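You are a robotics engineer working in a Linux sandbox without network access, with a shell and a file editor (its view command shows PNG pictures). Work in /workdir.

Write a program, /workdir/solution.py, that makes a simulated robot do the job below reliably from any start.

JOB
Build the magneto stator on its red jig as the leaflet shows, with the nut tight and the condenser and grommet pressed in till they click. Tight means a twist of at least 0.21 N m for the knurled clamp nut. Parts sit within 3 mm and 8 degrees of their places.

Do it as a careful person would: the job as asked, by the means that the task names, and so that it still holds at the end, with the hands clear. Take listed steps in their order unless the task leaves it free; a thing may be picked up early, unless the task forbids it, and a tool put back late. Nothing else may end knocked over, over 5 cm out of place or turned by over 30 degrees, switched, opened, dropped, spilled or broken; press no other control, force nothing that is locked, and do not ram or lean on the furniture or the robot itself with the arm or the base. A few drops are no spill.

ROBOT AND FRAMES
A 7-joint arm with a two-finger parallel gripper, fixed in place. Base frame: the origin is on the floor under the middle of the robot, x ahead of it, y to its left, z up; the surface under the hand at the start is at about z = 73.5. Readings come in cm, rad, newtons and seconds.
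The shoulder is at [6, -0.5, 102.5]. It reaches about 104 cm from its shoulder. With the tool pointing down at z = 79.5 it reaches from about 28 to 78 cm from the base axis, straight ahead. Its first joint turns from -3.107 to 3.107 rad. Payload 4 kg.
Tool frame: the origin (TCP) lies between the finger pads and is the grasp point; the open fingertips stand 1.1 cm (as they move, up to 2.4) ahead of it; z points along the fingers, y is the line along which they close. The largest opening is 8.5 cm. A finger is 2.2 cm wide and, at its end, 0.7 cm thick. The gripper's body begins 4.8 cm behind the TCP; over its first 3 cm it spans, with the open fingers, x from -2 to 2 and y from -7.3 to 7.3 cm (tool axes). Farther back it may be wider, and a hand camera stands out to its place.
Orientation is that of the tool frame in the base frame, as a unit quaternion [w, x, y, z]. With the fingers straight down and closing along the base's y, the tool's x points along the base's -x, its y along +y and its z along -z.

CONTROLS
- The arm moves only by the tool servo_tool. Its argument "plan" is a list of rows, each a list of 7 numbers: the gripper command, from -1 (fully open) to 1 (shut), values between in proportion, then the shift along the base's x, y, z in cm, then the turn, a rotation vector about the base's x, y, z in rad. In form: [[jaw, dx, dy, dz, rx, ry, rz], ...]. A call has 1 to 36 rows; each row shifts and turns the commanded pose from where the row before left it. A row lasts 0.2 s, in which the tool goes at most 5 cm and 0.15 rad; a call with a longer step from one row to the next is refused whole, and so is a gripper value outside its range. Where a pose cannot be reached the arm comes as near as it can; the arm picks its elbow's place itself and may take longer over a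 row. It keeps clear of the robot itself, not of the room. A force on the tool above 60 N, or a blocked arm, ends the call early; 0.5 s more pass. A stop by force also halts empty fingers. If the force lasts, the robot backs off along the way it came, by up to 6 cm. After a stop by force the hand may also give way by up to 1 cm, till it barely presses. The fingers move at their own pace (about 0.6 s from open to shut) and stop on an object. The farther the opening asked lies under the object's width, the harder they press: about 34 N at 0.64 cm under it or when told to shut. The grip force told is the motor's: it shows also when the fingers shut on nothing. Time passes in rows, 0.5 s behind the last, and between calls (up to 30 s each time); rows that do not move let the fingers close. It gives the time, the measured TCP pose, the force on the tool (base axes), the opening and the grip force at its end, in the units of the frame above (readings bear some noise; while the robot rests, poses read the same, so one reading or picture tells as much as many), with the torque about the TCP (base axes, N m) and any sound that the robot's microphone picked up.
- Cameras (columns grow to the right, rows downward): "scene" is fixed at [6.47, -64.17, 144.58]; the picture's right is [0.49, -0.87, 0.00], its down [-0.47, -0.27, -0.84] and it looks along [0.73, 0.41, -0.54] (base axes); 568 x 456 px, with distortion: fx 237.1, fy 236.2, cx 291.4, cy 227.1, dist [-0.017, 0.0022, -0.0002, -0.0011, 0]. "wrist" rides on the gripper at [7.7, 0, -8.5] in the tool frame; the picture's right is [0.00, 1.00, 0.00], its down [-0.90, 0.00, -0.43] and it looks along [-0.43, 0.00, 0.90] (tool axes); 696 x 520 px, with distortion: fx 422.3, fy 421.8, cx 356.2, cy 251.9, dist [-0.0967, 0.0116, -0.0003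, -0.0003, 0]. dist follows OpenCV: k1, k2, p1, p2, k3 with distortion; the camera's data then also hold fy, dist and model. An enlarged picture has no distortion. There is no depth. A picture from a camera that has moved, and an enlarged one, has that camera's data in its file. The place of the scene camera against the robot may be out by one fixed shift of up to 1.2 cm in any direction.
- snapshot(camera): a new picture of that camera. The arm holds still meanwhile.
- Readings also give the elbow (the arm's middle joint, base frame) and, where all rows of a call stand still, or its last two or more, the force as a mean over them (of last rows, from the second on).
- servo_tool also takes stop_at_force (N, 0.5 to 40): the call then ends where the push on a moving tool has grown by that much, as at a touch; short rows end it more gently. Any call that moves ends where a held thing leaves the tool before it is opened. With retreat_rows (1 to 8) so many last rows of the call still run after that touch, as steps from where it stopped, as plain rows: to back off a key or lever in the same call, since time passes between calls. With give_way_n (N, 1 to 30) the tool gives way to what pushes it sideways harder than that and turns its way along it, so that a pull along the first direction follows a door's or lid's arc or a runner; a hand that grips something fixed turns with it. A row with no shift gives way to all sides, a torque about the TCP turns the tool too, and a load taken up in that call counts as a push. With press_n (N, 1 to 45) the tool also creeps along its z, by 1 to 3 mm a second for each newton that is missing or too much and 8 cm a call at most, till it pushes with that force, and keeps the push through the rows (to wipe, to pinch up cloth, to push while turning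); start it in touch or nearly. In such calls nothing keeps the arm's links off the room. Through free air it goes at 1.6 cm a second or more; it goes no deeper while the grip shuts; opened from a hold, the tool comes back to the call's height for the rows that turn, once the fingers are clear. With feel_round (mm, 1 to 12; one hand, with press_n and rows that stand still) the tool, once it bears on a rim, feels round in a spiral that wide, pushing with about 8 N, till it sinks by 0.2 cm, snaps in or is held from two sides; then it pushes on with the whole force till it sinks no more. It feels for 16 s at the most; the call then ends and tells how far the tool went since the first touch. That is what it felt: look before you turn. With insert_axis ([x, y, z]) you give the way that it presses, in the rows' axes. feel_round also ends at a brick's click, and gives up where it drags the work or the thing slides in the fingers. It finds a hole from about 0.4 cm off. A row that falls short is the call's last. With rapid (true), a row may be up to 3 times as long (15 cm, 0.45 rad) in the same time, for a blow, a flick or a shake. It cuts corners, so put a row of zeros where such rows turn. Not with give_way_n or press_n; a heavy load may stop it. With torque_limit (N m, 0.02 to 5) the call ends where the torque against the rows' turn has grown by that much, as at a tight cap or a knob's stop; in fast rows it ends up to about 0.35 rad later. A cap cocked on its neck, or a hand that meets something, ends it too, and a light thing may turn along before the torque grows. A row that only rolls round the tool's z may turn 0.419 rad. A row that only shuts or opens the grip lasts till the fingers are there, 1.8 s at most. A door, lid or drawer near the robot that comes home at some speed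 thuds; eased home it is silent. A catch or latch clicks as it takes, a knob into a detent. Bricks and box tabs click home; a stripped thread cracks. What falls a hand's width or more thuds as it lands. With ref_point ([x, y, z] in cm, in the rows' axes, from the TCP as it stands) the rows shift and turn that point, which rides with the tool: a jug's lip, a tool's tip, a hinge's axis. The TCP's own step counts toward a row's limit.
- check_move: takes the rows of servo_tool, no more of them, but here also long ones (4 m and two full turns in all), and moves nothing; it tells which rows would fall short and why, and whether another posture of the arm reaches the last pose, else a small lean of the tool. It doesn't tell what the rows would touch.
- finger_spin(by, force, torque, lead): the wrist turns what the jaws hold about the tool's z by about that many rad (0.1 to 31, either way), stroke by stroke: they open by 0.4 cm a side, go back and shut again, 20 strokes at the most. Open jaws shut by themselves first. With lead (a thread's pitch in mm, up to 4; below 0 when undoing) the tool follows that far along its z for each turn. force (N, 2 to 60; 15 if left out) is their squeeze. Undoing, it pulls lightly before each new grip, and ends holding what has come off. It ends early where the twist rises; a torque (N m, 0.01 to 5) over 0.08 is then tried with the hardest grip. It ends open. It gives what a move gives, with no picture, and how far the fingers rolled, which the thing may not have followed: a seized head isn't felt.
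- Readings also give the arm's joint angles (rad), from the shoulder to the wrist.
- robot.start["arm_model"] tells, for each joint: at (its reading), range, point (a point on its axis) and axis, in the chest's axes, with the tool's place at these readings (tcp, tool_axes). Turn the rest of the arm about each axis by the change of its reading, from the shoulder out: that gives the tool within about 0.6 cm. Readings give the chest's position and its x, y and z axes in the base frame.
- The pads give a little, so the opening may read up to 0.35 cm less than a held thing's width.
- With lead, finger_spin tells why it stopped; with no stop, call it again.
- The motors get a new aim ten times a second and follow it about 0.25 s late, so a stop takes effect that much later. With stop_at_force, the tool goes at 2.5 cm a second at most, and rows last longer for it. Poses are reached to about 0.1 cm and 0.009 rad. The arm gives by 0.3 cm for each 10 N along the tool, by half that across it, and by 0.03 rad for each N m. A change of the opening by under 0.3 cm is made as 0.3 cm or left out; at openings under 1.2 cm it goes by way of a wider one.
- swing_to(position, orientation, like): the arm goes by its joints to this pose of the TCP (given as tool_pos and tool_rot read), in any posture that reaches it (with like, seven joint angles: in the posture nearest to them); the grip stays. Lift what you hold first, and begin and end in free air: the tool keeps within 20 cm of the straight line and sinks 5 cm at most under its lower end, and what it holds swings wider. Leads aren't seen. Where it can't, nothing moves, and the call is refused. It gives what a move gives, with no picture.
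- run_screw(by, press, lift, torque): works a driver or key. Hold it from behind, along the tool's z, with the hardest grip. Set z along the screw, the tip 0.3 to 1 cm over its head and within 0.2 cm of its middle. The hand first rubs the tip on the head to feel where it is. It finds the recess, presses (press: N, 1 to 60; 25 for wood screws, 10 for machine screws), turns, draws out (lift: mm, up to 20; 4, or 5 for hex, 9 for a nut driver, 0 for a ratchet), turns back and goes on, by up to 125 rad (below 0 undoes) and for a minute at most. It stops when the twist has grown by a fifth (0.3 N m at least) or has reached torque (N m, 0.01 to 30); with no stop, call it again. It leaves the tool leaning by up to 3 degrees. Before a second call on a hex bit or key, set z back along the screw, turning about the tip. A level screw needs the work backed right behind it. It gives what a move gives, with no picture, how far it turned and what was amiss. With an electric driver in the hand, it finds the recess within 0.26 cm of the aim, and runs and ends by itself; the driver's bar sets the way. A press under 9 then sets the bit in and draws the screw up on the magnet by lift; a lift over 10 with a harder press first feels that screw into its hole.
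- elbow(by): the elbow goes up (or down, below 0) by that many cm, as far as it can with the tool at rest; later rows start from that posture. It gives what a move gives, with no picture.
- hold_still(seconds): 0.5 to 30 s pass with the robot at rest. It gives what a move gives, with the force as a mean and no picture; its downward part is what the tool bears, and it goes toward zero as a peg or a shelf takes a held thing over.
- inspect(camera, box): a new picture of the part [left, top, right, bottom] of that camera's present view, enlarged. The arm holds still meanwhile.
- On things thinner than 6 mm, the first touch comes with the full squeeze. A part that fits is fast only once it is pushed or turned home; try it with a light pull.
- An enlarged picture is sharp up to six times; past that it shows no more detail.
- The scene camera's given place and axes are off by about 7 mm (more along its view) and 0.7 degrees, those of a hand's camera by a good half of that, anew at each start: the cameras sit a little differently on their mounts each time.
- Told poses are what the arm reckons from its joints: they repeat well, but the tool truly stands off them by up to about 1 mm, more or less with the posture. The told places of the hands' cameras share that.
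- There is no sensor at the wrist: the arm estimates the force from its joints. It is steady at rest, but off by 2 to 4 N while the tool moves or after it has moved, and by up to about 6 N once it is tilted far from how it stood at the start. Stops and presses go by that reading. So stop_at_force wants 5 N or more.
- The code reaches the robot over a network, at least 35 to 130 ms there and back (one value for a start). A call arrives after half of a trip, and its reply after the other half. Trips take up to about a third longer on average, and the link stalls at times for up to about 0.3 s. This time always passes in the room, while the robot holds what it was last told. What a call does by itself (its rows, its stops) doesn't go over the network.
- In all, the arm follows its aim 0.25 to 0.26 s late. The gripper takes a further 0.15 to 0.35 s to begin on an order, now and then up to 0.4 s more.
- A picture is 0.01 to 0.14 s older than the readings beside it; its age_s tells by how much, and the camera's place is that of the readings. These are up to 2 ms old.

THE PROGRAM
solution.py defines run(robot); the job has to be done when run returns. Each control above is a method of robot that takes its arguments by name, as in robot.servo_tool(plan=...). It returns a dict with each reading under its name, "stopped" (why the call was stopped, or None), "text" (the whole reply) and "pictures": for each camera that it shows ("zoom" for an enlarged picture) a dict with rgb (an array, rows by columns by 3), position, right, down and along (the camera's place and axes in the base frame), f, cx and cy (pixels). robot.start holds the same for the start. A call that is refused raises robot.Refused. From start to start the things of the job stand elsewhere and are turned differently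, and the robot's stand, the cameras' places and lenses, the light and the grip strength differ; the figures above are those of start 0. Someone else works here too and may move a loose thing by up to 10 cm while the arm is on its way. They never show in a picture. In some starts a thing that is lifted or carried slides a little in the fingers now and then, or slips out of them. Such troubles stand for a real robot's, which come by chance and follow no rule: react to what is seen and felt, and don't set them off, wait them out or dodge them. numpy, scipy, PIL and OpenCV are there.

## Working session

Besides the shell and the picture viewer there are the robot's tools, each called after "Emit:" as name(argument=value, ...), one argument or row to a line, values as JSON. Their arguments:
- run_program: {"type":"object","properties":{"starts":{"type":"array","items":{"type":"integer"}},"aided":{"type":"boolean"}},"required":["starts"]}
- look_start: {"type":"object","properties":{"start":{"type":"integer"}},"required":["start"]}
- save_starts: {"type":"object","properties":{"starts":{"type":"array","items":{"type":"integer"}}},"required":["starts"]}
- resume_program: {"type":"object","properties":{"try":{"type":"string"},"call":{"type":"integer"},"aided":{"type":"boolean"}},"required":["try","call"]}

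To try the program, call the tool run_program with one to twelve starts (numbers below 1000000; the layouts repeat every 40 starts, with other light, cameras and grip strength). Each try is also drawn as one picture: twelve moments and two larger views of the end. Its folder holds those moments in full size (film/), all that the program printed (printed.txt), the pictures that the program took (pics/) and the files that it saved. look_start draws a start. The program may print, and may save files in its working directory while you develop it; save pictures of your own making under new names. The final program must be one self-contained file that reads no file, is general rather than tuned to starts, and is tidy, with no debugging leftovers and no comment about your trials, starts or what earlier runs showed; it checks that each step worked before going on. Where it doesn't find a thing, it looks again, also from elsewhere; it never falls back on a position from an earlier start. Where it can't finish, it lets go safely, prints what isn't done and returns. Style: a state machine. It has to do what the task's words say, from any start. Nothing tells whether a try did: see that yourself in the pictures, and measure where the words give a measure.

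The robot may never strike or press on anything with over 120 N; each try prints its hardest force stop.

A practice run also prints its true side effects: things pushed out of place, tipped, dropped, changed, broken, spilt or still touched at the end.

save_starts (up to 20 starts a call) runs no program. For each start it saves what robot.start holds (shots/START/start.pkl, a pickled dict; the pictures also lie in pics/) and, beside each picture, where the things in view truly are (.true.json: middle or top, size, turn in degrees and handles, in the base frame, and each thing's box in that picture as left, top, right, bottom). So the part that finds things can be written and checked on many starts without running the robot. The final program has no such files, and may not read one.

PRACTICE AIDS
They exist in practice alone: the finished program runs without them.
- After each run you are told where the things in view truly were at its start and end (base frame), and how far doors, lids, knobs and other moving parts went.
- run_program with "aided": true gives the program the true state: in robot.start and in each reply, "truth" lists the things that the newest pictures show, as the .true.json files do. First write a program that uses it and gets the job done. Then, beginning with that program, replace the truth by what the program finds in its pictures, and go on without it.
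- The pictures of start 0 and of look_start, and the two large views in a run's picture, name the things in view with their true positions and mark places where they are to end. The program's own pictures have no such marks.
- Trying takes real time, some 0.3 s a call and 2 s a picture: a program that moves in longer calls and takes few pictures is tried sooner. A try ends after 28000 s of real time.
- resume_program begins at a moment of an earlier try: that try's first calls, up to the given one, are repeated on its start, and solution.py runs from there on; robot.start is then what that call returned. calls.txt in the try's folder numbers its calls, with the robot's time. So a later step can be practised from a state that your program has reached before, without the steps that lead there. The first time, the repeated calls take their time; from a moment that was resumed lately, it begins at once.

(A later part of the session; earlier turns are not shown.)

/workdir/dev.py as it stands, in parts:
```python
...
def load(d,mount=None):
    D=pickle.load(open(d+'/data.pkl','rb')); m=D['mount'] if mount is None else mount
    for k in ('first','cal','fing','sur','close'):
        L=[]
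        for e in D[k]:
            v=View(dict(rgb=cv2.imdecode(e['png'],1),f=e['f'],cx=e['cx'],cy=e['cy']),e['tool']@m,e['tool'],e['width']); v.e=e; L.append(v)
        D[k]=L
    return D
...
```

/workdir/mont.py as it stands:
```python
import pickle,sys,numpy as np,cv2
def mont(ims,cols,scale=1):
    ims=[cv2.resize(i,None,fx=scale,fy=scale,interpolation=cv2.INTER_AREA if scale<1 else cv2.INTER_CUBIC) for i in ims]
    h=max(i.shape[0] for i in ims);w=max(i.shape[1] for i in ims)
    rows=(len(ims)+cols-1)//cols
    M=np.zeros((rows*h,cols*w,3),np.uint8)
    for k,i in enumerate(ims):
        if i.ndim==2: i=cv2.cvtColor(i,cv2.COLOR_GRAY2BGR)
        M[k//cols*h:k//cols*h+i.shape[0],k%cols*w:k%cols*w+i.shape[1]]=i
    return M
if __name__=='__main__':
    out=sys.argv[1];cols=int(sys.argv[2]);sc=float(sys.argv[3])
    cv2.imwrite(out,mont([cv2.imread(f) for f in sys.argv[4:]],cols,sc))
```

```bash
cd /workdir && cat src/70_job.py
```

```text
# ---------------------------------------------------------------- the job

NUT_TWIST = 0.35
CLICKERS = GROMMET, CONDENSER


class GiveUp(Exception):
    """The job can't be finished."""


class Setback(Exception):
    """A step went wrong and has to be tried again."""


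def red_patches(view, z):
    """Jig poses for the red patches in a view, with how far each is from the jig's size."""
    r, g, b = np.moveaxis(view.smooth + 4, 2, 0)
    red = ((r > 1.55 * g) & (g < 1.45 * b) & (r > 1.4 * b)).astype(np.uint8)
    count, label = cv2.connectedComponents(cv2.morphologyEx(red, cv2.MORPH_CLOSE, np.ones((5, 5))))
    patches = [np.argwhere(label == k)[:, ::-1] for k in range(1, count)]
    boxes = [cv2.minAreaRect(view.ground(uv, z)[:, :2].astype(np.float32)) for uv in patches if len(uv) > 40]
    return [(norm(np.array(sides) - 12), frame((*middle, z + 1.2), EZ * np.radians(angle)))
            for middle, sides, angle in boxes]


class Job:
    """The state machine: each state is a method that returns the next state."""

    def __init__(self, robot):
        self.arm = Arm(robot)
        self.eyes = Eyes(self.arm)
        self.rng = np.random.default_rng(0)
        self.bench = self.overview = self.seat = self.target = None
        self.part = self.grip = self.goal = self.lost_at = None
        self.tries, self.shunned, self.cramped, self.trouble = Counter(), [], [], ''
        self.reviewed = False

    def run(self):
        state = self.find_jig
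        while state:
            try:
                state = state()
            except (Setback, self.arm.robot.Refused) as setback:
                self.trouble, state = str(setback), self.recover
            except GiveUp as reason:
                self.trouble, state = str(reason), self.give_up

    def attempt(self, what, most):
        """Counts a try for the present seat; returns how many went before it."""
        self.tries[self.seat, what] += 1
        if self.tries[self.seat, what] > most:
            raise GiveUp(f'too many tries at {what}')
        return self.tries[self.seat, what] - 1

    # ------------------------------------------------------------ moving and looking

    def planner(self, target=None):
        return Planner(self.arm, self.bench, target)

    def held(self):
        return self.grip.part(self.arm.pose)

    def holds(self):
        return self.grip and abs(self.arm.width - self.grip.width + 0.1) < 0.45

    def check_hold(self):
        if self.grip and not self.holds():
            raise Setback('the part has left the fingers')

    def let_go(self, play=0.45):
        self.part, width, self.grip = self.held(), self.grip.width, None
        self.arm.grip(width + 2 * play)

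    def go(self, goal):
        """Travels to the goal, clear of everything."""
        load = apply(inv(self.grip.at), self.grip.kind.model.skin[0][::4]) if self.grip else NOTHING
        poses = self.planner().route(goal, load)
        if poses is None:
            raise Setback('no free way')
        self.arm.follow(poses)
        self.check_hold()
        off, askew = gap(self.arm.pose, goal)
        if self.arm.stopped or off > 0.4 or askew > 0.06:
            raise Setback('the arm did not arrive')

    def rise(self, height):
        self.arm.move(moved(self.arm.aim, EZ * height), step=2.5)

    def withdraw(self):
        """Draws the held part out of its seat, if it is in there, and lifts it clear."""
        seat = self.target
        if seat.engages(self.held()):
            out = seat.run + 0.5 - seat.short(self.held())
            if self.arm.creep(moved(self.arm.aim, -seat.way * out), 25, 0.3):
                self.check_hold()
                return False
        self.arm.move(moved(self.arm.aim, 3 * EZ), step=1.0)
        self.check_hold()
        return True

    def look(self, point, radius, count=2, distance=24, whim=0.0):
        """Views of the point from several sides; whim makes the choice of sides less regular."""
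        self.arm.asked, views, planner = OPEN, [], self.planner()
        for _ in range(count):
            options = planner.outlooks(self.eyes, point, distance)
            costs = [cost + whim * self.rng.random() +
                     sum(12 * max(0.5 - norm(way - unit(v.eye - point)), 0) for v in views)
                     for cost, _, way in options]
            goal = next((options[k][1] for k in np.argsort(costs)[:12] if planner.route(options[k][1])), None)
            if goal is not None:
                self.go(goal)
                views.append(self.eyes.snap(point, radius))
        return views

    def refit_carrier(self, views, carrier, others):
        """Draws the part that carries a seat onto the views."""
        held = trust(carrier.pose, carrier.pose, (0.06, 0.06, 0.01), (0.001, 0.001, 0.015))
        fit = Fit(views, carrier.kind.model, carrier.pose, 0.3, others + self.bench.standing(carrier)[2:], held)
        if fit.seen > 8 * len(views) and fit.support > 0.5:
            carrier.pose = fit.pose

    def refit_grip(self, view):
        """Measures how the held part sits in the fingers, where it may have slid."""
        view.width, part = self.grip.width, self.grip.part(view.tool)
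        model, about = part.kind.model, moved(view.tool, part.middle - view.tool[:3, 3])
        swing = 1 / max(1, model.radius / 2)
        firm = Fit([view], model, part.pose, 0.3, (),
                   trust(part.pose, about, (0.12, 0.04, 0.05), (0.02, 0.06 * swing, 0.02)))
        slid = Fit([view], model, part.pose, 0.9, (),
                   trust(part.pose, about, (0.4, 0.05, 0.4), (0.04, 0.3 * swing, 0.05)))
        fit = slid if slid.support > firm.support + 0.1 else firm
        if fit.support > 0.55:
            self.grip.at = inv(fit.pose) @ view.tool
        return fit.support > 0.55

    # ------------------------------------------------------------ getting to know the bench

    def find_jig(self):
        n = self.attempt('finding the jig', 9)
        bearing = (0, -0.6, 0.6)[n % 3] + 0.25 * (n // 3)
        point = np.r_[(self.arm.shoulder + apply(rot_z(bearing), (55 - 5 * (n // 3), 0, 0)))[:2], TABLE_TOP]
        self.arm.asked = OPEN
        self.arm.move(self.eyes.viewpoint(point, bearing + 0.2, 46, 0.3))
        self.overview = self.eyes.snap()
        miss, self.goal = min(red_patches(self.overview, TABLE_TOP + 3), key=lambda p: p[0], default=(9, None))
        return self.calibrate if miss < 3 + n // 3 else self.find_jig

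    def calibrate(self):
        jig, arm, eyes, views = self.goal, self.arm, self.eyes, []
        point = jig[:3, 3]
        bearing = np.arctan2(*(point - arm.shoulder)[1::-1])
        for yaw, slant, side in ((0.2, 0.15, -0.24), (0.2, 0.55, 0.24), (1.7, 0.45, 0),
                                 (3.3, 0.15, 0.24), (3.3, 0.4, -0.24)):
            arm.move(eyes.viewpoint(point, bearing + yaw, 25.5, slant, side))
            views.append(eyes.snap(point, 7.5))
        held = trust(jig, jig, 1, (0.01, 0.01, 0.2))
        poses = [Fit(views, JIG, jig @ rot_z(k * PI / 2), 1.5, held=held).pose for k in range(4)]
        jig = max(poses, key=lambda pose: sum(
            np.log(sample(v.smooth, v.pixels(apply(pose @ TRIANGLE, [[[0, 0, 0]]])))[0, 0, 1] + 20) for v in views))
        arm.move(eyes.viewpoint(apply(jig, (-16, 0, TABLE_Z)), bearing + 1.7, 30, 0.1))
        finger_views = []
        for width in (5.0, 2.0):
            arm.grip(width)
            finger_views.append(eyes.snap(apply(arm.pose, (0, 0, 0.5)), 3.0))
        jig = eyes.calibrate(views, finger_views, jig)
        if Fit(views, JIG, jig, 0.05, held=trust(jig, jig, 0.002, 0.0005)).support < 0.75:
            return self.find_jig
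        self.bench = Bench(jig, views)
        return self.survey

    def survey(self):
        """Looks over the whole bench, cell by cell; farther out from the third time on."""
        n, bench, seen = self.attempt('searching the bench', 4), self.bench, []
        xs, ys = ((-15, 1, 17), (27, 9, -9, -27)) if n < 2 else ((-30, -13, 4, 20), range(45, -46, -18))
        for row, y in enumerate(ys):
            for x in xs[::-1 if row % 2 else 1]:
                point = apply(bench.jig.pose, (x, y, BOARD_Z))
                seen += [(view, point) for view in self.look(point, 11.5, 1, 36, n + bool(self.seat))]
        if not self.seat:
            bench.find_leaflet([self.overview] + [v for v, point in seen if apply(inv(bench.leaflet), point)[0] > -9])
        bench.loose = []
        for view, point in seen:
            bench.study([view], point, 12.5, afresh=False)
        return self.choose if self.seat else self.next_seat

    # ------------------------------------------------------------ getting a part

    def next_seat(self):
        seats = self.bench.seats
        self.seat = self.target = next((seat for seat in seats if not seat.filled), None)
        self.shunned, self.cramped, self.lost_at = [], [], None
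        if not self.reviewed and self.seat in (None, next((s for s in seats if s.kind is PEG), None)):
            return self.review
        if not self.seat:
            return self.finish
        return self.check if self.seat.tried else self.choose

    def choose(self):
        """Settles on the loose part to fetch next."""
        def merit(part):
            return (min(part.score / part.kind.model.radius ** 2, 5.5) + 0.5 * part.flips -
                    0.01 * norm(part.middle - self.arm.pose[:3, 3]) -
                    2 * sum(norm(part.middle - place) < 1 for place in self.cramped))

        right = [part for part in self.bench.loose if part.kind is self.seat.kind]
        if self.lost_at is not None or not right:
            return self.search
        self.part = max(right, key=merit)
        return self.locate

    def search(self):
        """Looks for a missing part: round where it was last, among doubtful finds, then everywhere."""
        self.attempt('finding it', 30)
        bench, point, self.lost_at = self.bench, self.lost_at, None
        if point is not None:
            point[2] = bench.jig.pose[2, 3] + BOARD_Z
            bench.study(self.look(point, 13, 1, 38, 1), point, 14)
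            return self.choose
        wanted = Counter(seat.kind for seat in bench.seats if not seat.filled)
        found = Counter(part.kind for part in bench.loose)
        doubtful = [part for part in bench.loose + bench.lumps if part.views < 2 and self.seat.kind in part.rivals
                    and (part in bench.lumps or found[part.kind] > wanted[part.kind])]
        if not doubtful:
            return self.survey
        part = min(doubtful, key=lambda part: part.score / part.kind.model.radius ** 2)
        part.views = 2
        bench.study(self.look(part.middle, part.kind.model.radius + 3.5), part.middle, part.kind.model.radius + 2)
        return self.choose

    def locate(self):
        """Takes a close look at the chosen part and at what lies round it."""
        n = self.attempt('looking at it', 60)
        kind, point, radius = self.part.kind, self.part.middle, self.part.kind.model.radius + 3
        views = self.look(point, radius + 0.5, 2, 22 + radius * 0.6, min(n / 4, 2))
        found = [part for part in self.bench.study(views, point, radius - 1) if part.kind is kind]
        if not found:
            self.lost_at = point
            return self.choose
        self.part = min(found, key=lambda part: norm(part.middle - point))
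        return self.pick if norm(self.part.middle - point) < 2 else self.locate

    def pick(self):
        self.attempt('picking it up', 24)
        arm, part = self.arm, self.part
        choice = self.planner(part).pick(part, self.seat if part.kind is self.seat.kind else None, self.shunned)
        if not choice:
            return self.make_room
        grip, play = choice
        tool = part.pose @ grip.at
        up = unit(EZ - tool[2, 1] * tool[:3, 1])
        self.shunned.append(tool)
        arm.asked = grip.width + 2 * play
        self.go(moved(tool, 3.2 * up))
        view = self.eyes.snap(part.middle, part.kind.model.radius + 0.8)
        held = trust(part.pose, frame(part.middle), (0.08, 0.08, 0.01), (0.004, 0.004, 0.04))
        fit = Fit([view], part.kind.model, part.pose, 0.3, self.bench.standing()[1:], held)
        if fit.support < 0.5 or Part(part.kind, fit.pose).miss(part.pose)[0] > 0.35:
            return self.locate
        part.pose = Part(part.kind, fit.pose).like(part.pose)
        tool = part.pose @ grip.at
        arm.move(moved(tool, 2.2 * up))
        arm.creep(tool, 7, 0.3)
        if gap(arm.pose, tool)[0] > 0.25:
            raise Setback('the fingers met something')
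        grip.at = stepped(grip.at, step_between(tool, arm.pose) * (1, 0, 1, 0, 1, 0))
        arm.grip(0)
        self.grip, self.target = grip, self.seat
        self.bench.loose.remove(part)
        self.check_hold()
        if not self.withdraw():
            return self.insert
        self.shunned.pop()
        return self.carry

    def make_room(self):
        """Turns to another part of the kind, or to a neighbour that is in the fingers' way."""
        n, part = self.attempt('making room to grip it', 12), self.part
        self.cramped.append(part.middle)
        near = [other for other in self.bench.loose if other is not part and
                norm(other.middle - part.middle) < other.kind.model.radius + part.kind.model.radius + 1 + n]
        near = [other for other in near if all(norm(other.middle - place) > 1 for place in self.cramped)]
        if not near or part.kind is not self.seat.kind:
            return self.choose
        self.part = min(near, key=lambda other: norm(other.middle - part.middle) - other.kind.model.radius)
        return self.locate

    def carry(self):
        """Takes the held part over its seat if it can go in as it is held."""
        self.attempt('carrying it', 24)
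        planner, grip = self.planner(), self.grip
        entry = planner.entry([self.seat], grip) or planner.entry(self.bench.stopovers(grip.kind), grip)
        if not entry:
            return self.set_down
        seat, pose = entry
        self.target = seat
        self.go(moved(pose, EZ * (2.6 if seat.kind in COILS else 1.2) - seat.way * (seat.run + 0.3)) @ grip.at)
        return self.align

    def set_down(self):
        """Puts the held part on a free spot, as near to upright as the grip allows."""
        arm, grip = self.arm, self.grip
        rest = self.planner().rest_pose(grip, self.seat if grip.kind is self.seat.kind else None)
        if not rest:
            raise Setback('no free spot')
        pose, drop = rest
        self.go(moved(pose, 2 * EZ) @ grip.at)
        self.refit_grip(self.eyes.snap(self.held().middle, grip.kind.model.radius + 0.9))
        pose = Part(grip.kind, pose).like(self.held().pose)
        arm.move(moved(pose, 0.7 * EZ) @ grip.at)
        arm.creep(moved(pose, EZ * (0 if drop > 0.2 else -0.4)) @ grip.at, 5, 0.08)
        self.check_hold()
        return self.leave

    def leave(self):
        """Lets go of a part that is to be picked up again."""
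        self.let_go()
        self.rise(4)
        self.bench.loose.append(self.part)
        return self.locate if self.part.kind is self.seat.kind else self.choose

    # ------------------------------------------------------------ building it in

    def align(self):
        """Brings the held part to the mouth of its seat, by views that show them both."""
        arm, seat, grip = self.arm, self.target, self.grip
        for n in range(4):
            view = self.eyes.snap(self.held().middle - EZ * (n == 0), max(grip.kind.model.radius, 3.2) + 0.5)
            if not self.refit_grip(view):
                self.withdraw()
                return self.set_down
            self.refit_carrier([view], seat.carrier, [grip.part(view.tool).solid])
            pose = seat.like(self.held().pose)
            tool = moved(pose, -seat.way * (seat.run + 0.3)) @ grip.at
            off, askew = gap(arm.aim, tool)
            if n == 0:
                if self.planner().seat_costs(seat, pose, grip.at[None], grip.width, 0, 0.15) == np.inf:
                    self.rise(2)
                    return self.carry if self.attempt('finding room for the fingers', 9) % 2 == 0 else self.set_down
                arm.move(moved(tool, EZ * (arm.aim[2, 3] - tool[2, 3])))
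            touched = arm.creep(tool, 7, 0.4)
            self.check_hold()
            if touched:
                raise Setback('the part met something')
            if off < 0.12 and askew < 0.03:
                break
        return self.insert

    def insert(self):
        arm, seat = self.arm, self.target
        n = self.attempt('fitting it', 9)
        beyond = 0.25 if seat.kind is NUT or not seat.spare else 0
        end = moved(seat.like(self.held().pose), seat.way * (beyond - seat.spare)) @ self.grip.at
        enough = min(seat.spare + 0.45, seat.run - 0.25)
        arm.creep(end, 7, 0.1)
        self.check_hold()
        if seat.short(self.held()) > enough:
            arm.feel(seat.way, 10)
            self.check_hold()
            if seat.kind in COILS and seat.short(self.held()) < seat.spare:
                arm.move(moved(arm.aim, seat.way * (seat.short(self.held()) - seat.spare)), step=0.4)
        if seat.short(self.held()) > enough and self.withdraw():
            return self.set_down if n % 3 == 2 else self.carry
        if seat is not self.seat:
            return self.leave
        seat.tried = True
        if seat.kind is NUT:
            return self.tighten
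        if seat.kind in CLICKERS:
            self.push(seat.way, 28)
        self.let_go(0.3)
        if seat.kind in COILS:
            arm.move(moved(arm.aim, -seat.way * 2.3), step=1.2)
            return self.push_coil
        self.rise(5)
        return self.check

    def push(self, way, force):
        """Pushes on till the force has grown by that much, and notes a click."""
        clicks = self.arm.clicks
        self.arm.creep(moved(self.arm.aim, way * (0.4 + 0.035 * force)), force, 0.12)
        self.seat.locked |= self.arm.clicks > clicks

    def push_coil(self):
        """Pushes the coil home with a finger on either side of its pole."""
        arm, seat = self.arm, self.seat
        n = self.attempt('pushing it home', 5)
        yaw, arm.asked = np.arctan2(seat.way[1], seat.way[0]), 1.95
        home = seat.middle - seat.way * 1.85 + EZ * (tip(arm.asked) - 0.25)
        start = self.planner().handiest([upright(home - seat.way * (seat.run - 0.6), yaw + a) for a in (0, PI)])
        self.go(moved(start, 2.5 * EZ))
        if arm.creep(start, 7, 0.5):
            raise Setback('the fingers met something')
        arm.creep(moved(start, seat.way * seat.run), 7 + 3 * n, 0.15)
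        arm.move(moved(arm.aim, -seat.way * 0.5))
        self.rise(5)
        return self.check

    def press(self):
        """Pushes the part down into its seat with the fingertips."""
        arm, seat = self.arm, self.seat
        n = self.attempt('pressing it in', 4)
        arm.asked = 0
        top = apply(self.part.pose, seat.kind.model.corners)[:, 2].max() + tip(0)
        tool = self.planner().handiest([upright((*seat.middle[:2], top), yaw) for yaw in np.arange(12) * PI / 6])
        self.go(moved(tool, EZ))
        arm.creep(moved(tool, -0.5 * EZ), 6, 0.12)
        self.push(-EZ, 40 if seat.kind in CLICKERS else 8 + 6 * n)
        self.rise(5)
        return self.check

    def tighten(self):
        """Spins the nut down till it takes the twist, and once more to be sure of it."""
        arm, seat, stops = self.arm, self.seat, 0
        self.grip, arm.asked = None, NUT.pinches[0][1] + 1.4
        lowest = seat.middle[2] - 0.35 + tip(NUT.pinches[0][1])
        for _ in range(8):
            arm.call('finger_spin', by=31, force=20, torque=NUT_TWIST, lead=1.25)
            stops = stops + 1 if 'twist' in str(arm.stopped) else 0
            if stops == 2:
                break
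            arm.move(upright((*seat.middle[:2], max(lowest, arm.pose[2, 3] - 0.35)), yaw_and_lean(arm.pose)[0]))
        seat.locked = stops == 2
        self.rise(5)
        return self.check

    def check(self):
        """Looks whether the part sits in its seat, and if not, what it needs."""
        seat, bench = self.seat, self.bench
        n = self.attempt('checking it', 16)
        for whim in (min(n, 2), 3, 3):
            views = self.look(seat.middle, max(seat.kind.model.radius, 3.5) + 0.5, 2, 24, whim)
            self.refit_carrier(views, seat.carrier, [seat.solid])
            self.part = bench.seated(views, seat)
            if self.part:
                break
        else:
            seat.tried, self.lost_at = False, seat.middle
            return self.choose
        if seat.short(self.part) < 0.22 and (seat.locked or seat.kind not in (NUT, *CLICKERS)):
            if seat.kind.is_wide:
                seat.pose = moved(self.part.pose, seat.way * seat.short(self.part))
            seat.filled, self.reviewed = True, False
            return self.next_seat
        if seat.kind in COILS:
            return self.push_coil
        if seat.kind not in (PLATE, CORE, WASHER, NUT):
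            return self.press
        bench.loose.append(self.part)
        seat.tried = False
        return self.pick

    def review(self):
        """Looks the stator over from all round: what no longer sits right is checked again."""
        self.attempt('looking the stator over', 5)
        bench = self.bench
        views = self.look(bench.jig.pose[:3, 3] + 2 * EZ, 8.5, 3, 27)
        for seat in bench.seats:
            if seat.filled and not seat.kind.is_wide and seat.kind is not WASHER:
                part = bench.seated(views, seat)
                seat.filled = bool(part) and seat.short(part) < 0.25
        self.reviewed = True
        return self.next_seat

    # ------------------------------------------------------------ setbacks and endings

    def recover(self):
        self.attempt(f'getting on after "{self.trouble}"', 10)
        if self.holds():
            return self.carry if self.withdraw() else self.insert
        if self.grip:
            self.lost_at, self.grip = self.held().middle, None
        self.rise(4)
        if not self.seat:
            return self.find_jig if not self.bench else self.next_seat if self.bench.loose else self.survey
        return self.check if self.seat.tried else self.choose

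    def give_up(self):
        with suppress(Setback, self.arm.robot.Refused):
            if self.holds() and self.withdraw():
                self.set_down()
        with suppress(self.arm.robot.Refused):
            if self.holds():
                self.arm.creep(moved(self.arm.aim, -20 * EZ), 5, 0.2)
                self.let_go()
            self.rise(8)
        left = [seat.kind.name for seat in self.bench.seats if not seat.filled] if self.bench else ['everything']
        print(f'Stopped: {self.trouble}. Not done: {", ".join(left) or "the last check"}.')

    def finish(self):
        self.rise(5)
        print('The stator is built.')


def run(robot):
    Job(robot).run()
```

```bash
cd /workdir && cat probes/debug.py lg.sh fm.py
```

```text
# ======== development harness (not part of the final program)
import os, time, re, pickle, traceback
np.set_printoptions(suppress=True, precision=2, linewidth=200)
_START = int(re.findall(r'start(\d+)', os.getcwd())[-1]) if re.findall(r'start(\d+)', os.getcwd()) else -1
_LOG = open('log.txt', 'w', buffering=1)
_T = dict(t=0.0, n=0, pic=0, calls=0, t0=time.time(), job=None)
def log(*a): print('%6.1f' % _T['t'], *a, file=_LOG)
def _jig(p):
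    j = _T['job']
    return apply(inv(j.bench.jig.pose), p) if j and j.bench else np.asarray(p)
class _Robot:
    def __init__(s, r): s.r, s.start, s.Refused = r, r.start, r.Refused
    def __getattr__(s, name):
        def call(**k):
            _T['calls'] += 1
            r = getattr(s.r, name)(**k)
            if name in ('inspect', 'snapshot'): return r
            _T['t'] = r.get('time_s', _T['t'])
            o = {a: (np.round(b, 2) if a == 'insert_axis' else b) for a, b in k.items() if a != 'plan'}
            tx = r['text']
            extra = ' | '.join(l for l in tx.split('\n') if l.strip() and not re.match(r'(time_s|tool_pos|tool_rot|contact_force|moment|grip_width|finger_force|joint angles|elbow|chest)', l))
            if 'tool_pos' in r:
                log('    #%d %s %d' % (_T['calls'], name[:6], len(k.get('plan', []))), o or '', _jig(r['tool_pos']), 'F', np.round(r['contact_force'], 0), 'w', r['grip_width'], 'e%.0f' % r['elbow'][2], 'q7 %.1f' % r['joint angles'][6], extra[:420])
            return r
        return call
_fit0 = Fit.__init__
def _fit(self, views, model, pose, reach, others=(), held=None):
    import sys
    who = sys._getframe(1).f_code.co_name
    _fit0(self, views, model, pose, reach, others, held)
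    if who in ('polish', 'calibrate', '<listcomp>', 'find_leaflet', 'lay_flat', '<genexpr>'): return
    _T['n'] += 1
    a, b = apply(pose, model.middle), apply(self.pose, model.middle)
    R = views[0].tool[:3, :3] if who == 'refit_grip' else np.eye(3)
    log('   fit%d %s sup %.2f seen %.0f' % (_T['n'], who, self.support, self.seen), 'shift', (b - a) @ R, 'turn', np.degrees(turn_of(self.pose @ inv(pose)) @ R).round(1))
    ims = []
    for v, e, sc in zip(views, self.edges, self.scores):
        im = (255 * (v.rgb[..., ::-1] / 255.) ** 0.8).astype(np.uint8).copy()
        for (u, w), s in zip(e.uv, sc): cv2.circle(im, (int(u * 8), int(w * 8)), 9, (0, 255, 0) if s > .15 else (0, 0, 255), -1, cv2.LINE_AA, 3)
        cv2.putText(im, '%d %s' % (_T['n'], who), (5, 25), 0, 0.9, (0, 255, 255), 2); ims.append(cv2.resize(im, (696, 520)))
    os.makedirs('fit', exist_ok=True); cv2.imwrite('fit/%03d.jpg' % _T['n'], np.hstack(ims[:2]))
Fit.__init__ = _fit
def _desc(p): return '%s %s t%.0f s%.0f/%.2f' % (p.kind.name, _jig(p.middle).round(1), np.degrees(np.arccos(np.clip(p.pose[2, 2], -1, 1))), getattr(p, 'score', 0), getattr(p, 'support', 0))
_study0 = Bench.study
def _study(self, views, point, radius, *a, **k):
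    r = _study0(self, views, point, radius, *a, **k)
    if r or len(views) > 1: log('   study', '; '.join(_desc(p) for p in r))
    return r
Bench.study = _study
_pick0 = Planner.pick
def _pick(self, part, seat, *a, **k):
    r = _pick0(self, part, seat, *a, **k)
    if r and 'least' not in k:
        g = r[0]; pin = [q for q in part.kind.pinches if q[1] == g.width][0]; o = apply(inv(g.at), pin[0][:3, 3]); T = part.pose @ g.at
        log('   plan w%.2f tilt%.0f cam%s u%.2f d%.2f play%.2f' % (g.width, np.degrees(tilt_of(T)), 'hi' if T[2, 0] > 0 else 'lo', o[0], tip(g.width) - o[2], r[1]))
    return r
Planner.pick = _pick
def _wrap(name):
    f = getattr(Job, name)
    def g(self):
        log(name.upper(), self.seat.kind.name if self.seat else '', getattr(self, 'trouble', '') if name == 'recover' else '', '(real %.0f cpu %.0f)' % (time.time() - _T['t0'], time.process_time()) if name == 'next_seat' else '')
        r = f(self)
        return r
    g.__name__ = name
    setattr(Job, name, g)
for _n, _f in list(vars(Job).items()):
    if callable(_f) and _f.__code__.co_argcount == 1 and _n not in ('run', 'held', 'check_hold', 'holds'): _wrap(_n)
_SKIP = {}
_ns = Job.next_seat
def _next(self):
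    if not hasattr(self, 'cut'):
        self.cut = True
        self.bench.seats = [s for k, s in enumerate(self.bench.seats) if k not in _SKIP.get(_START, ())]
    return _ns(self)
Job.next_seat = _next
def run(robot):
    job = _T['job'] = Job(_Robot(robot))
    try:
        job.run()
    except Exception as e:
        log(traceback.format_exc()); print(repr(e)[:150])
    print('filled', sum(s.filled for s in job.bench.seats) if job.bench else 0, 'sim %.0f real %.0f cpu %.0f' % (_T['t'], time.time() - _T['t0'], time.process_time()))
#!/bin/bash
# lg.sh run from to [grep -v pattern]
sed -E 's/ ?\|? ?joints allow a turn[^]]*\]//; s/mean force: [^]]*\]//; s/; the commanded pose now lies.*got//; s/the force on the tool changed by as much as was asked/FORCE/; s/\{.stop_at_force.: ([0-9]+)\}/sf\1/; s/servo_ //; s/  +/ /g' /workdir/runs/$1/log.txt | awk -v a=${2:-0} -v b=${3:-99999} '$1+0>=a && $1+0<=b'
import sys,cv2,numpy as np
from mont import mont
# fm.py cols scale run:n,n,n run:n ...   (n = fit number; only first view unless n ends with +)
ims=[]
for a in sys.argv[3:]:
    r,ns=a.split(':')
    for n in ns.split(','):
        if n[0]=='p':
            import glob; im=cv2.imread(sorted(glob.glob(f'runs/{r}/pics/{int(n[1:]):03d}_*.png'))[-1]); ims.append(cv2.resize(im,(696,520))); continue
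        im=cv2.imread(f'runs/{r}/fit/{int(n.rstrip("+")):03d}.jpg'); ims.append(im[:,:696])
        if n.endswith('+') and im.shape[1]>696: ims.append(im[:,696:])
cv2.imwrite('v/a.png',mont(ims,int(sys.argv[1]),float(sys.argv[2])))
```

```bash
cd /workdir && python3 -c "
import pickle
s=pickle.load(open('shots/0/start.pkl','rb')); print(list(s.keys())); print(s['text'][:1500])
"; ls runs; cat p1.txt | cut -c1-260
```

```text
['stopped', 'text', 'time_s', 'tool_pos', 'tool_rot', 'contact_force', 'moment', 'grip_width', 'finger_force', 'joint angles', 'elbow', 'chest position', 'chest axes', 'pictures', 'arm_model']
time_s: 0.0
tool_pos: [44.09, -13.01, 106.66]
tool_rot: [0.0, 0.001, 1.0, 0.0]
contact_force: [0.0, 0.0, 0.0]
moment: [0.0, 0.0, 0.0]
grip_width: 8.52
finger_force: 0.0
joint angles: [-0.005, 0.229, 0.421, 1.546, -0.094, 1.388, -2.709]
elbow: [15.79, -0.6, 143.39]
chest position: [0.0, -0.01, 102.49]
chest axes: [[1.0, -0.0002, 0.0], [0.0002, 1.0, 0.0], [0.0, 0.0, 1.0]]
002_start1
004_start0
005_start0
006_start0
007_start0
008_start0
009_start1
009_start33
009_start5
010_start42
010_start44
010_start52
010_start54
010_start56
010_start58
010_start61
010_start67
010_start70
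010_start75
010_start78
010_start79
011_start0
011_start1
011_start5
012_start1
1 peg            e=[-0.    0.04 -0.09] tilt 0/0 sup 0.89 sc 10.7 alt peg 5.5 t 0.07 1.40
1 grommet        e=[ 0.04  0.06 -0.08] tilt 0/0 sup 0.77 sc 13.7 alt grommet 10.7 t 0.04 1.66
1 peg            e=[ 0.03  0.02 -0.06] tilt 0/0 sup 0.91 sc 10.9 alt peg 5.5 t 0.04 1.22
1 copper coil    e=[ 0.01  0.03 -0.16] tilt 4/0 sup 0.78 sc 25.3 alt copper coil 10.3 t 0.02 1.89
1 blue coil      e=[ 0.05  0.03 -0.05] tilt 1/0 sup 0.93 sc 35.5 alt blue coil 20.0 t 0.05 2.40
1 peg            e=[0.02 0.03 0.  ] tilt 0/0 sup 0.77 sc 9.2 alt peg 5.0 t 0.02 1.03
1 terminal block e=[-0.04  0.04  0.03] tilt 0/0 sup 0.80 sc 18.1 alt terminal block 13.6 t 0.07 1.53
1 peg            e=[-0.05  0.04  0.04] tilt 0/0 sup 0.73 sc 8.5 alt peg 4.3 t 0.04 0.67
1 green coil     e=[-0.06  0.07 -0.09] tilt 1/0 sup 0.93 sc 28.7 alt green coil 16.1 t 0.04 2.37
1 copper coil    e=[-0.03  0.01 -0.07] tilt 1/0 sup 0.92 sc 30.4 alt copper coil 17.0 t 0.05 1.75
1 peg            e=[-0.05  0.01 -0.02] tilt 0/0 sup 0.91 sc 10.8 alt peg 5.3 t 0.04 0.93
1 nut            e=[-0.06 -0.   -0.14] tilt 2/0 sup 0.80 sc 28.4 alt nut 16.8 t 0.03 1.05
1 core           e=[-0.13 -0.01 -0.02] tilt 1/0 sup 0.82 sc 204.0  t 0.05 2.72
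1 washer         e=[-0.07  0.04 -0.01] tilt 1/0 sup 0.88 sc 24.6 alt condenser 7.3 t 0.05 1.51
1 plate          e=[ 0.05  0.07 -0.04] tilt 0/0 sup 0.92 sc 624.5 alt back plate 564.1 t 0.05 1.42
1 peg            e=[-0.02 -0.02  0.01] tilt 0/0 sup 0.92 sc 10.6 alt peg 5.1 t 0.05 0.71
1 pickup         e=[-0.08  0.1  -0.13] tilt 1/0 sup 0.99 sc 28.1 alt pickup 25.3 t 0.04 1.48
1 condenser      e=[-0.05  0.1   0.08] tilt 88/90 sup 0.93 sc 19.5 alt condenser 17.8 t 0.03 1.19
1 copper coil    e=[ 0.03  0.06 -0.09] tilt 90/90 sup 0.99 sc 35.5 alt pickup 15.9 t 0.03 1.42
1 copper coil    e=[-0.    0.05 -0.15] tilt 90/90 sup 0.98 sc 39.8 alt pickup 20.4 t 0.02 1.09
2 copper coil    e=[ 0.01 -0.04 -0.14] tilt 90/90 sup 0.98 sc 38.2 alt pickup 16.7 t 0.02 1.78
2 green coil     e=[-0.02 -0.07 -0.15] tilt 90/90 sup 0.98 sc 36.2 alt pickup 16.0 t 0.03 1.58
2 peg            e=[ 0.03 -0.04 -0.1 ] tilt 0/0 sup 0.98 sc 11.5 alt peg 5.3 t 0.06 0.96
2 core           e=[-0.02 -0.02 -0.17] tilt 9/9 sup 0.89 sc 206.2  t 0.05 2.48
2 peg            e=[ 0.05 -0.03 -0.09] tilt 0/0 sup 0.97 sc 11.1 alt peg 5.2 t 0.05 0.76
2 plate          e=[ 0.05 -0.02 -0.12] tilt 0/0 sup 0.93 sc 626.9 alt back plate 564.5 t 0.03 1.07
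2 washer         e=[ 0.04 -0.01 -0.18] tilt 1/0 sup 0.92 sc 25.2 alt condenser 5.8 t 0.05 1.12
2 copper coil    e=[ 0.01 -0.05 -0.13] tilt 1/0 sup 0.92 sc 29.4 alt copper coil 16.5 t 0.05 1.97
2 pickup         e=[-0.   -0.05 -0.18] tilt 0/0 sup 1.00 sc 24.1 alt pickup 21.7 t 0.04 1.90
2 peg            e=[ 0.   -0.05 -0.1 ] tilt 0/0 sup 0.97 sc 10.8 alt peg 4.6 t 0.04 0.80
2 copper coil    e=[ 0.01 -0.05 -0.13] tilt 1/0 sup 0.98 sc 30.3 alt copper coil 16.5 t 0.03 1.14
2 copper coil    e=[-0.03 -0.09 -0.13] tilt 1/0 sup 0.90 sc 28.6 alt copper coil 18.0 t 0.05 1.54
2 peg            e=[-0.02 -0.04 -0.06] tilt 0/0 sup 0.93 sc 10.2 alt peg 7.1 t 0.03 1.21
2 peg            e=[ 0.01 -0.05 -0.11] tilt 0/0 sup 0.91 sc 10.8 alt peg 5.3 t 0.02 1.32
2 blue coil      e=[-0.   -0.05 -0.11] tilt 1/0 sup 0.96 sc 30.8 alt blue coil 18.6 t 0.05 0.51
2 peg            e=[-0.03 -0.07 -0.08] tilt 1/0 sup 0.94 sc 11.6 alt peg 5.8 t 0.03 1.16
3 blue coil      e=[-0.02 -0.03 -0.15] tilt 1/0 sup 0.96 sc 31.2 alt blue coil 17.6 t 0.02 1.36
3 copper coil    e=[-0.05 -0.07 -0.08] tilt 1/0 sup 0.97 sc 27.4 alt copper coil 19.5 t 0.06 1.21
3 copper coil    e=[-0.06 -0.04 -0.15] tilt 1/0 sup 0.96 sc 29.0 alt copper coil 15.7 t 0.03 1.35
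3 green coil     e=[ 0.04 -0.03 -0.18] tilt 1/0 sup 0.98 sc 27.5 alt green coil 16.4 t 0.04 0.92
3 copper coil    e=[-0.01 -0.06 -0.05] tilt 1/0 sup 0.93 sc 27.6 alt copper coil 12.4 t 0.05 1.21
3 peg            e=[ 0.01 -0.02 -0.11] tilt 0/0 sup 0.96 sc 10.8 alt peg 5.2 t 0.08 1.32
3 peg            e=[ 0.   -0.06 -0.05] tilt 0/0 sup 0.94 sc 11.0 alt peg 5.2 t 0.04 1.37
3 core           e=[ 0.1  -0.07 -0.09] tilt 9/9 sup 0.88 sc 209.8  t 0.05 2.37
3 washer         e=[ 0.05 -0.04 -0.18] tilt 1/0 sup 0.92 sc 26.3 alt condenser 8.3 t 0.02 1.79
3 plate          e=[ 0.05 -0.07 -0.14] tilt 0/0 sup 0.94 sc 633.7 alt back plate 572.9 t 0.05 1.03
3 peg            e=[ 0.02 -0.05 -0.12] tilt 0/0 sup 0.95 sc 10.4 alt peg 5.0 t 0.03 1.17
3 peg            e=[ 0.02 -0.06 -0.1 ] tilt 0/0 sup 0.91 sc 9.7 alt peg 4.2 t 0.02 1.00
3 pickup         e=[-0.01 -0.06 -0.18] tilt 0/0 sup 1.00 sc 24.7 alt pickup 22.0 t 0.04 1.82
3 copper coil    e=[-0.03 -0.06 -0.13] tilt 1/0 sup 0.92 sc 31.8 alt copper coil 20.0 t 0.06 1.45
3 peg            e=[-0.06 -0.06  0.01] tilt 0/0 sup 0.93 sc 11.0 alt peg 5.5 t 0.05 1.65
3 peg            e=[-0.03 -0.05 -0.02] tilt 0/0 sup 0.94 sc 11.0 alt peg 7.5 t 0.05 1.40
4 peg            e=[-0.11  0.05 -0.01] tilt 0/0 sup 0.90 sc 10.6 alt peg 5.1 t 0.05 1.11
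4 blue coil      e=[-0.08  0.03 -0.14] tilt 1/0 sup 0.94 sc 28.1 alt blue coil 14.6 t 0.02 0.39
4 peg            e=[-0.1   0.04 -0.04] tilt 0/0 sup 0.94 sc 11.0 alt peg 5.4 t 0.02 1.34
4 peg            e=[-0.09  0.02  0.01] tilt 0/0 sup 0.95 sc 10.8 alt peg 4.9 t 0.06 0.74
4 copper coil    e=[-0.1   0.03 -0.03] tilt 1/0 sup 0.94 sc 28.4 alt copper coil 17.6 t 0.03 2.12
4 green coil     e=[-0.12 -0.01 -0.04] tilt 0/0 sup 0.97 sc 29.4 alt green coil 15.5 t 0.05 1.38
4 peg            e=[-0.08  0.04 -0.04] tilt 0/0 sup 0.94 sc 10.6 alt peg 5.0 t 0.06 0.97
4 peg            e=[-0.09  0.03  0.03] tilt 0/0 sup 0.91 sc 10.7 alt peg 5.3 t 0.06 1.25
4 copper coil    e=[-0.1   0.03 -0.05] tilt 1/0 sup 0.95 sc 29.7 alt copper coil 17.8 t 0.06 2.02
4 copper coil    e=[-0.09  0.06  0.07] tilt 1/0 sup 0.84 sc 27.9 alt copper coil 8.6 t 0.02 2.22
4 terminal block e=[-0.05  0.06 -0.03] tilt 90/90 sup 0.99 sc 22.9 alt terminal block 20.1 t 0.05 1.59
4 pickup         e=[-0.06  0.07 -0.03] tilt 90/90 sup 0.93 sc 24.8 alt pickup 24.3 t 0.03 1.98
4 copper coil    e=[-0.15  0.   -0.01] tilt 1/0 sup 0.86 sc 26.0 alt copper coil 8.5 t 0.05 1.46
4 peg            e=[-0.12  0.03 -0.07] tilt 0/0 sup 0.93 sc 10.6 alt peg 4.7 t 0.05 1.13
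4 plate          e=[-0.12 -0.   -0.06] tilt 0/0 sup 0.91 sc 588.1  t 0.06 1.39
4 washer         e=[-0.12 -0.01 -0.11] tilt 0/0 sup 0.89 sc 25.3 alt condenser 7.8 t 0.03 1.29
4 core           e=[-0.09 -0.04 -0.11] tilt 7/6 sup 0.92 sc 209.0  t 0.05 1.34
5 blue coil      e=[-0.07 -0.01 -0.09] tilt 1/0 sup 0.95 sc 31.0 alt blue coil 16.8 t 0.04 1.20
5 green coil     e=[-0.06 -0.01 -0.03] tilt 1/0 sup 0.93 sc 28.0 alt green coil 14.7 t 0.02 1.35
5 peg            e=[-0.09 -0.06 -0.06] tilt 180/180 sup 0.92 sc 10.1 alt peg 7.1 t 0.03 0.89
5 copper coil    e=[-0.06 -0.04  0.02] tilt 0/0 sup 0.93 sc 27.7 alt copper coil 17.2 t 0.03 1.25
5 peg            e=[-0.05 -0.01 -0.03] tilt 0/0 sup 0.92 sc 11.0 alt peg 5.4 t 0.02 1.18
5 core           e=[-0.07 -0.05 -0.06] tilt 0/0 sup 0.86 sc 217.6  t 0.06 2.52
5 washer         e=[-0.04 -0.05 -0.03] tilt 0/0 sup 0.90 sc 25.4 alt condenser 7.1 t 0.03 1.21
5 plate          e=[-0.04 -0.03 -0.  ] tilt 0/0 sup 0.63 sc 572.5 alt back plate 568.6 t 0.03 1.30
5 peg            e=[-0.05 -0.07  0.05] tilt 0/0 sup 0.98 sc 11.2 alt peg 5.1 t 0.05 1.05
5 copper coil    e=[-0.06 -0.05 -0.02] tilt 1/0 sup 0.95 sc 29.8 alt copper coil 19.2 t 0.08 1.68
5 pickup         e=[-0.06 -0.02 -0.07] tilt 0/0 sup 0.99 sc 24.5 alt pickup 22.4 t 0.05 1.54
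5 peg            e=[-0.07 -0.04 -0.01] tilt 0/0 sup 0.92 sc 11.0 alt peg 5.7 t 0.05 1.15
5 peg            e=[-0.06 -0.03 -0.01] tilt 0/0 sup 0.90 sc 10.7 alt peg 7.3 t 0.06 1.54
5 copper coil    e=[-0.1  -0.06  0.04] tilt 0/0 sup 0.91 sc 30.7 alt copper coil 19.5 t 0.06 2.39
5 copper coil    e=[-0.08 -0.03 -0.05] tilt 0/0 sup 0.93 sc 31.7 alt copper coil 18.8 t 0.05 2.82
5 peg            e=[-0.15 -0.    0.02] tilt 179/180 sup 0.93 sc 12.3 alt peg 8.8 t 0.03 0.59
6 copper coil    e=[-0.01  0.   -0.09] tilt 91/90 sup 0.92 sc 36.6 alt pickup 17.0 t 0.03 1.79
6 peg            e=[ 0.03  0.02 -0.11] tilt 0/0 sup 0.88 sc 10.6 alt peg 5.2 t 0.07 1.23
6 peg            e=[ 0.01  0.04 -0.1 ] tilt 0/0 sup 0.92 sc 11.0 alt peg 7.5 t 0.07 1.17
6 copper coil    e=[ 0.01  0.02 -0.09] tilt 1/0 sup 0.89 sc 29.4 alt copper coil 25.1 t 0.06 2.10
6 peg            e=[ 0.03  0.02 -0.09] tilt 0/0 sup 0.90 sc 10.7 alt peg 5.2 t 0.03 1.26
6 core           e=[-0.01  0.04 -0.13] tilt 8/8 sup 0.89 sc 206.6  t 0.05 2.93
6 washer         e=[ 0.03  0.   -0.12] tilt 1/0 sup 0.89 sc 25.3 alt condenser 7.2 t 0.03 1.19
6 plate          e=[ 0.05  0.04 -0.11] tilt 0/0 sup 0.94 sc 628.5 alt back plate 589.9 t 0.04 1.41
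6 pickup         e=[ 0.03  0.03 -0.23] tilt 0/0 sup 1.00 sc 25.0 alt pickup 22.2 t 0.03 2.04
6 green coil     e=[-0.    0.03 -0.16] tilt 1/0 sup 0.93 sc 29.9 alt green coil 17.8 t 0.05 1.36
6 copper coil    e=[ 0.    0.   -0.05] tilt 0/0 sup 0.93 sc 29.1 alt copper coil 19.3 t 0.06 1.31
6 peg            e=[ 0.01  0.02 -0.09] tilt 0/0 sup 0.92 sc 10.9 alt peg 5.3 t 0.06 0.95
6 copper coil    e=[ 0.03  0.03 -0.11] tilt 0/0 sup 0.90 sc 31.5 alt copper coil 15.8 t 0.06 1.78
6 peg            e=[-0.01  0.03 -0.04] tilt 0/0 sup 0.90 sc 10.8 alt peg 5.4 t 0.02 1.21
6 blue coil      e=[ 0.03  0.01 -0.11] tilt 1/0 sup 0.91 sc 29.4 alt blue coil 16.8 t 0.03 0.89
6 peg            e=[ 0.03  0.03 -0.15] tilt 1/0 sup 0.93 sc 11.5 alt peg 6.0 t 0.03 1.14
7 copper coil    e=[ 0.01  0.13 -0.15] tilt 1/0 sup 0.87 sc 29.3 alt copper coil 15.5 t 0.02 1.89
7 peg            e=[-0.04  0.11 -0.04] tilt 0/0 sup 0.90 sc 10.7 alt peg 5.3 t 0.02 0.96
7 blue coil      e=[-0.05  0.09 -0.06] tilt 1/0 sup 0.95 sc 32.4 alt blue coil 19.6 t 0.02 1.04
7 copper coil   pickup WRONG e=[ 0.09  0.4  -0.41] tilt 81/90 sup 0.66 sc 15.0 alt pickup 14.8 t 0.03 1.10
7 peg            e=[-0.07  0.1  -0.07] tilt 0/0 sup 0.95 sc 11.2 alt peg 5.4 t 0.03 0.91
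7 peg            e=[-0.12  0.04  0.1 ] tilt 0/0 sup 0.94 sc 11.0 alt peg 5.0 t 0.03 0.69
7 green coil     e=[-0.07  0.09 -0.09] tilt 0/0 sup 0.95 sc 30.8 alt green coil 18.5 t 0.03 1.61
7 peg            e=[-0.08  0.08 -0.03] tilt 0/0 sup 0.94 sc 11.0 alt peg 5.4 t 0.03 0.67
7 core           e=[-0.14  0.06 -0.07] tilt 9/9 sup 0.90 sc 210.8  t 0.03 2.12
7 washer         e=[-0.1   0.06 -0.04] tilt 1/0 sup 0.92 sc 25.5 alt condenser 7.4 t 0.03 0.99
7 plate          e=[-0.11  0.12 -0.09] tilt 0/0 sup 0.92 sc 589.4  t 0.03 1.08
7 pickup        washer WRONG e=[-0.14  0.1   0.43] tilt 35/0 sup 0.43 sc 7.3 alt washer 3.1 t 0.03 0.86
7 copper coil    e=[-0.02  0.13 -0.15] tilt 1/0 sup 0.93 sc 28.9 alt copper coil 15.0 t 0.03 1.18
7 peg            e=[-0.03  0.12 -0.05] tilt 0/0 sup 0.92 sc 10.7 alt peg 5.3 t 0.06 0.72
7 peg            e=[-0.03  0.17 -0.06] tilt 0/0 sup 0.90 sc 10.5 alt peg 4.9 t 0.03 1.10
7 copper coil    e=[ 0.04  0.15 -0.25] tilt 0/0 sup 0.90 sc 28.3 alt copper coil 21.6 t 0.04 2.23
```

```bash
cd /workdir && rm p1.txt p2.txt o1.txt o2.txt; cat dev.py | head -20; (timeout 550 python3 p1.py 1 4 > v/q1.txt &  timeout 550 python3 p1.py 5 13 > v/q2.txt; wait); cat v/q1.txt v/q2.txt | cut -c1-330
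```

```text
import glob,json,os,sys,pickle
_g=globals()
for _f in sorted(glob.glob('/workdir/src/*.py')):
    exec(compile(open(_f).read(),_f,'exec'),_g)
from mont import mont
def loadpic(f):
    d=json.load(open(f[:-4]+'.json')); d['rgb']=cv2.imread(f)[...,::-1].copy(); return d
np.set_printoptions(suppress=True,precision=3,linewidth=160)
def draw(view,edges=(),scores=(),gamma=0.8):
    im=(255*(view.rgb[...,::-1]/255.)**gamma).astype(np.uint8).copy()
    for e,sc in zip(edges,scores):
        for (u,w),s in zip(e.uv,sc): cv2.circle(im,(int(u*8),int(w*8)),8,(0,255,0) if s>.15 else (0,0,255),-1,cv2.LINE_AA,3)
    return im
def over(view,things,gamma=0.8,reach=3):
    E=[Edges(view,m,p,reach,()) for m,p in things]
    return draw(view,E,[e.match(np.zeros(6),1.5)[1] for e in E],gamma)
def truth(s):
    th={}
    for c in ('scene','wrist'):
        for t in json.load(open(f'/workdir/shots/{s%40}/pics/000_{c}.true.json'))['things']: th[(t['name'],tuple(t['centre']))]=t
1 nut            [-15.   5.  -4.] t13 | w3.0 2 u0.3 d0.5 p0.55 rest0 15 drop0.0 (0s) | w3.0 0 u0.0 d0.6 p0.55 SEAT 0
1 copper coil    [ 18. -21.  -3.] t90 | w2.8 30 u-0.0 d0.0 p0.55 rest0 60 drop0.0 (1s) | w2.8 0 u0.0 d0.4 p0.55 SEAT 0
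1 copper coil    [ 18. -26.  -3.] t90 | w2.8 30 u-0.0 d0.0 p0.55 rest0 60 drop0.0 (1s) | w2.8 0 u0.0 d0.4 p0.55 SEAT 0
1 terminal block [  9. -20.  -2.] t0 | w1.29 0 u-0.0 d0.4 p0.55 rest0 0 drop0.0 (1s) | w2.39 0 u0.3 d0.4 p0.55 SEAT 0
1 condenser      [ 18. -13.  -3.] t90 | w1.6 21 u-0.6 d0.1 p0.25 rest1 15 drop0.0 (1s) | w1.6 0 u0.0 d0.2 p0.55 rest1 0 drop0.0 (1s) | w1.6 0 u0.0 d0.2 p0.55 rest1 0 drop0.0 (1s) | w1.6 0 u0.0 d0.2 p0.55 rest1 0 drop0.0 (1s) | w1.6 0 u0.0 d0.2 p0.55 rest1 0 drop0.0 (1s)
4 terminal block [ 17. -22.  -4.] t90 | w2.39 15 u-0.3 d0.0 p0.25 rest1 15 drop0.0 (0s) | w2.39 0 u0.0 d0.4 p0.55 rest1 0 drop0.0 (1s) | w2.39 0 u0.0 d0.4 p0.55 rest1 0 drop0.0 (1s) | w2.39 0 u0.0 d0.4 p0.55 rest1 0 drop0.0 (1s) | w2.39 0 u0.0 d0.4 p0.55 rest1 0 drop0.0 (1s)
4 pickup         [17. -9. -4.] t90 | w2.79 15 u-0.6 d0.3 p0.55 rest1 15 drop0.0 (0s) | w2.79 30 u0.0 d-0.1 p0.55 rest0 60 drop0.4 (1s) | w2.79 0 u-0.3 d0.4 p0.55 SEAT 0
4 condenser      [  0. -21.  -2.] t90 | w1.6 30 u0.3 d0.2 p0.55 rest0 60 drop0.0 (1s) | w1.6 0 u-0.3 d0.8 p0.55 SEAT 0
5 peg            [ 14. -18.  -2.] t0 | w1.2 15 u0.0 d0.6 p0.55 rack 15 | w1.2 0 u0.0 d0.0 p0.55 SEAT 0
5 peg            [ 12. -27.  -2.] t0 | w1.2 15 u-0.0 d0.4 p0.55 rack 15 | w1.2 0 u0.0 d0.0 p0.55 SEAT 0
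5 peg            [ 23. -31.  -3.] t180 | w1.2 55 u-0.8 d0.2 p0.55 rest1 35 drop0.8 (2s) | w1.2 0 u0.0 d0.2 p0.55 rest1 0 drop0.0 (2s) | w1.2 0 u0.0 d0.2 p0.55 rest1 0 drop0.0 (2s) | w1.2 0 u0.0 d0.2 p0.55 rest1 0 drop0.0 (3s) | w1.2 0 u0.0 d0.2 p0.55 rest1 0 drop0.0 (3s)
5 terminal block [ 16. -13.  -3.] t37 | w1.29 33 u-0.6 d0.2 p0.55 rest0 55 drop0.0 (1s) | w2.39 0 u0.3 d0.4 p0.55 SEAT 0
13 copper coil    [ 11. -35.  -4.] t90 | w2.8 30 u-0.0 d0.0 p0.55 rest0 60 drop0.0 (1s) | w2.8 0 u0.0 d0.3 p0.55 SEAT 0
13 pickup         [17.  8. -4.] t90 | w2.79 10 u-0.3 d0.3 p0.55 rest1 10 drop0.0 (0s) | w2.79 0 u0.0 d0.4 p0.55 rest1 0 drop0.0 (1s) | w2.79 0 u0.0 d0.4 p0.55 rest1 0 drop0.0 (1s) | w2.79 0 u0.0 d0.4 p0.55 rest1 0 drop0.0 (1s) | w2.79 0 u0.0 d0.4 p0.55 rest1 0 drop0.0 (1s)
13 condenser      [15. -5. -2.] t90 | w1.6 30 u0.3 d0.2 p0.55 rest0 60 drop0.0 (1s) | w1.6 0 u-0.3 d0.8 p0.55 SEAT 0
```

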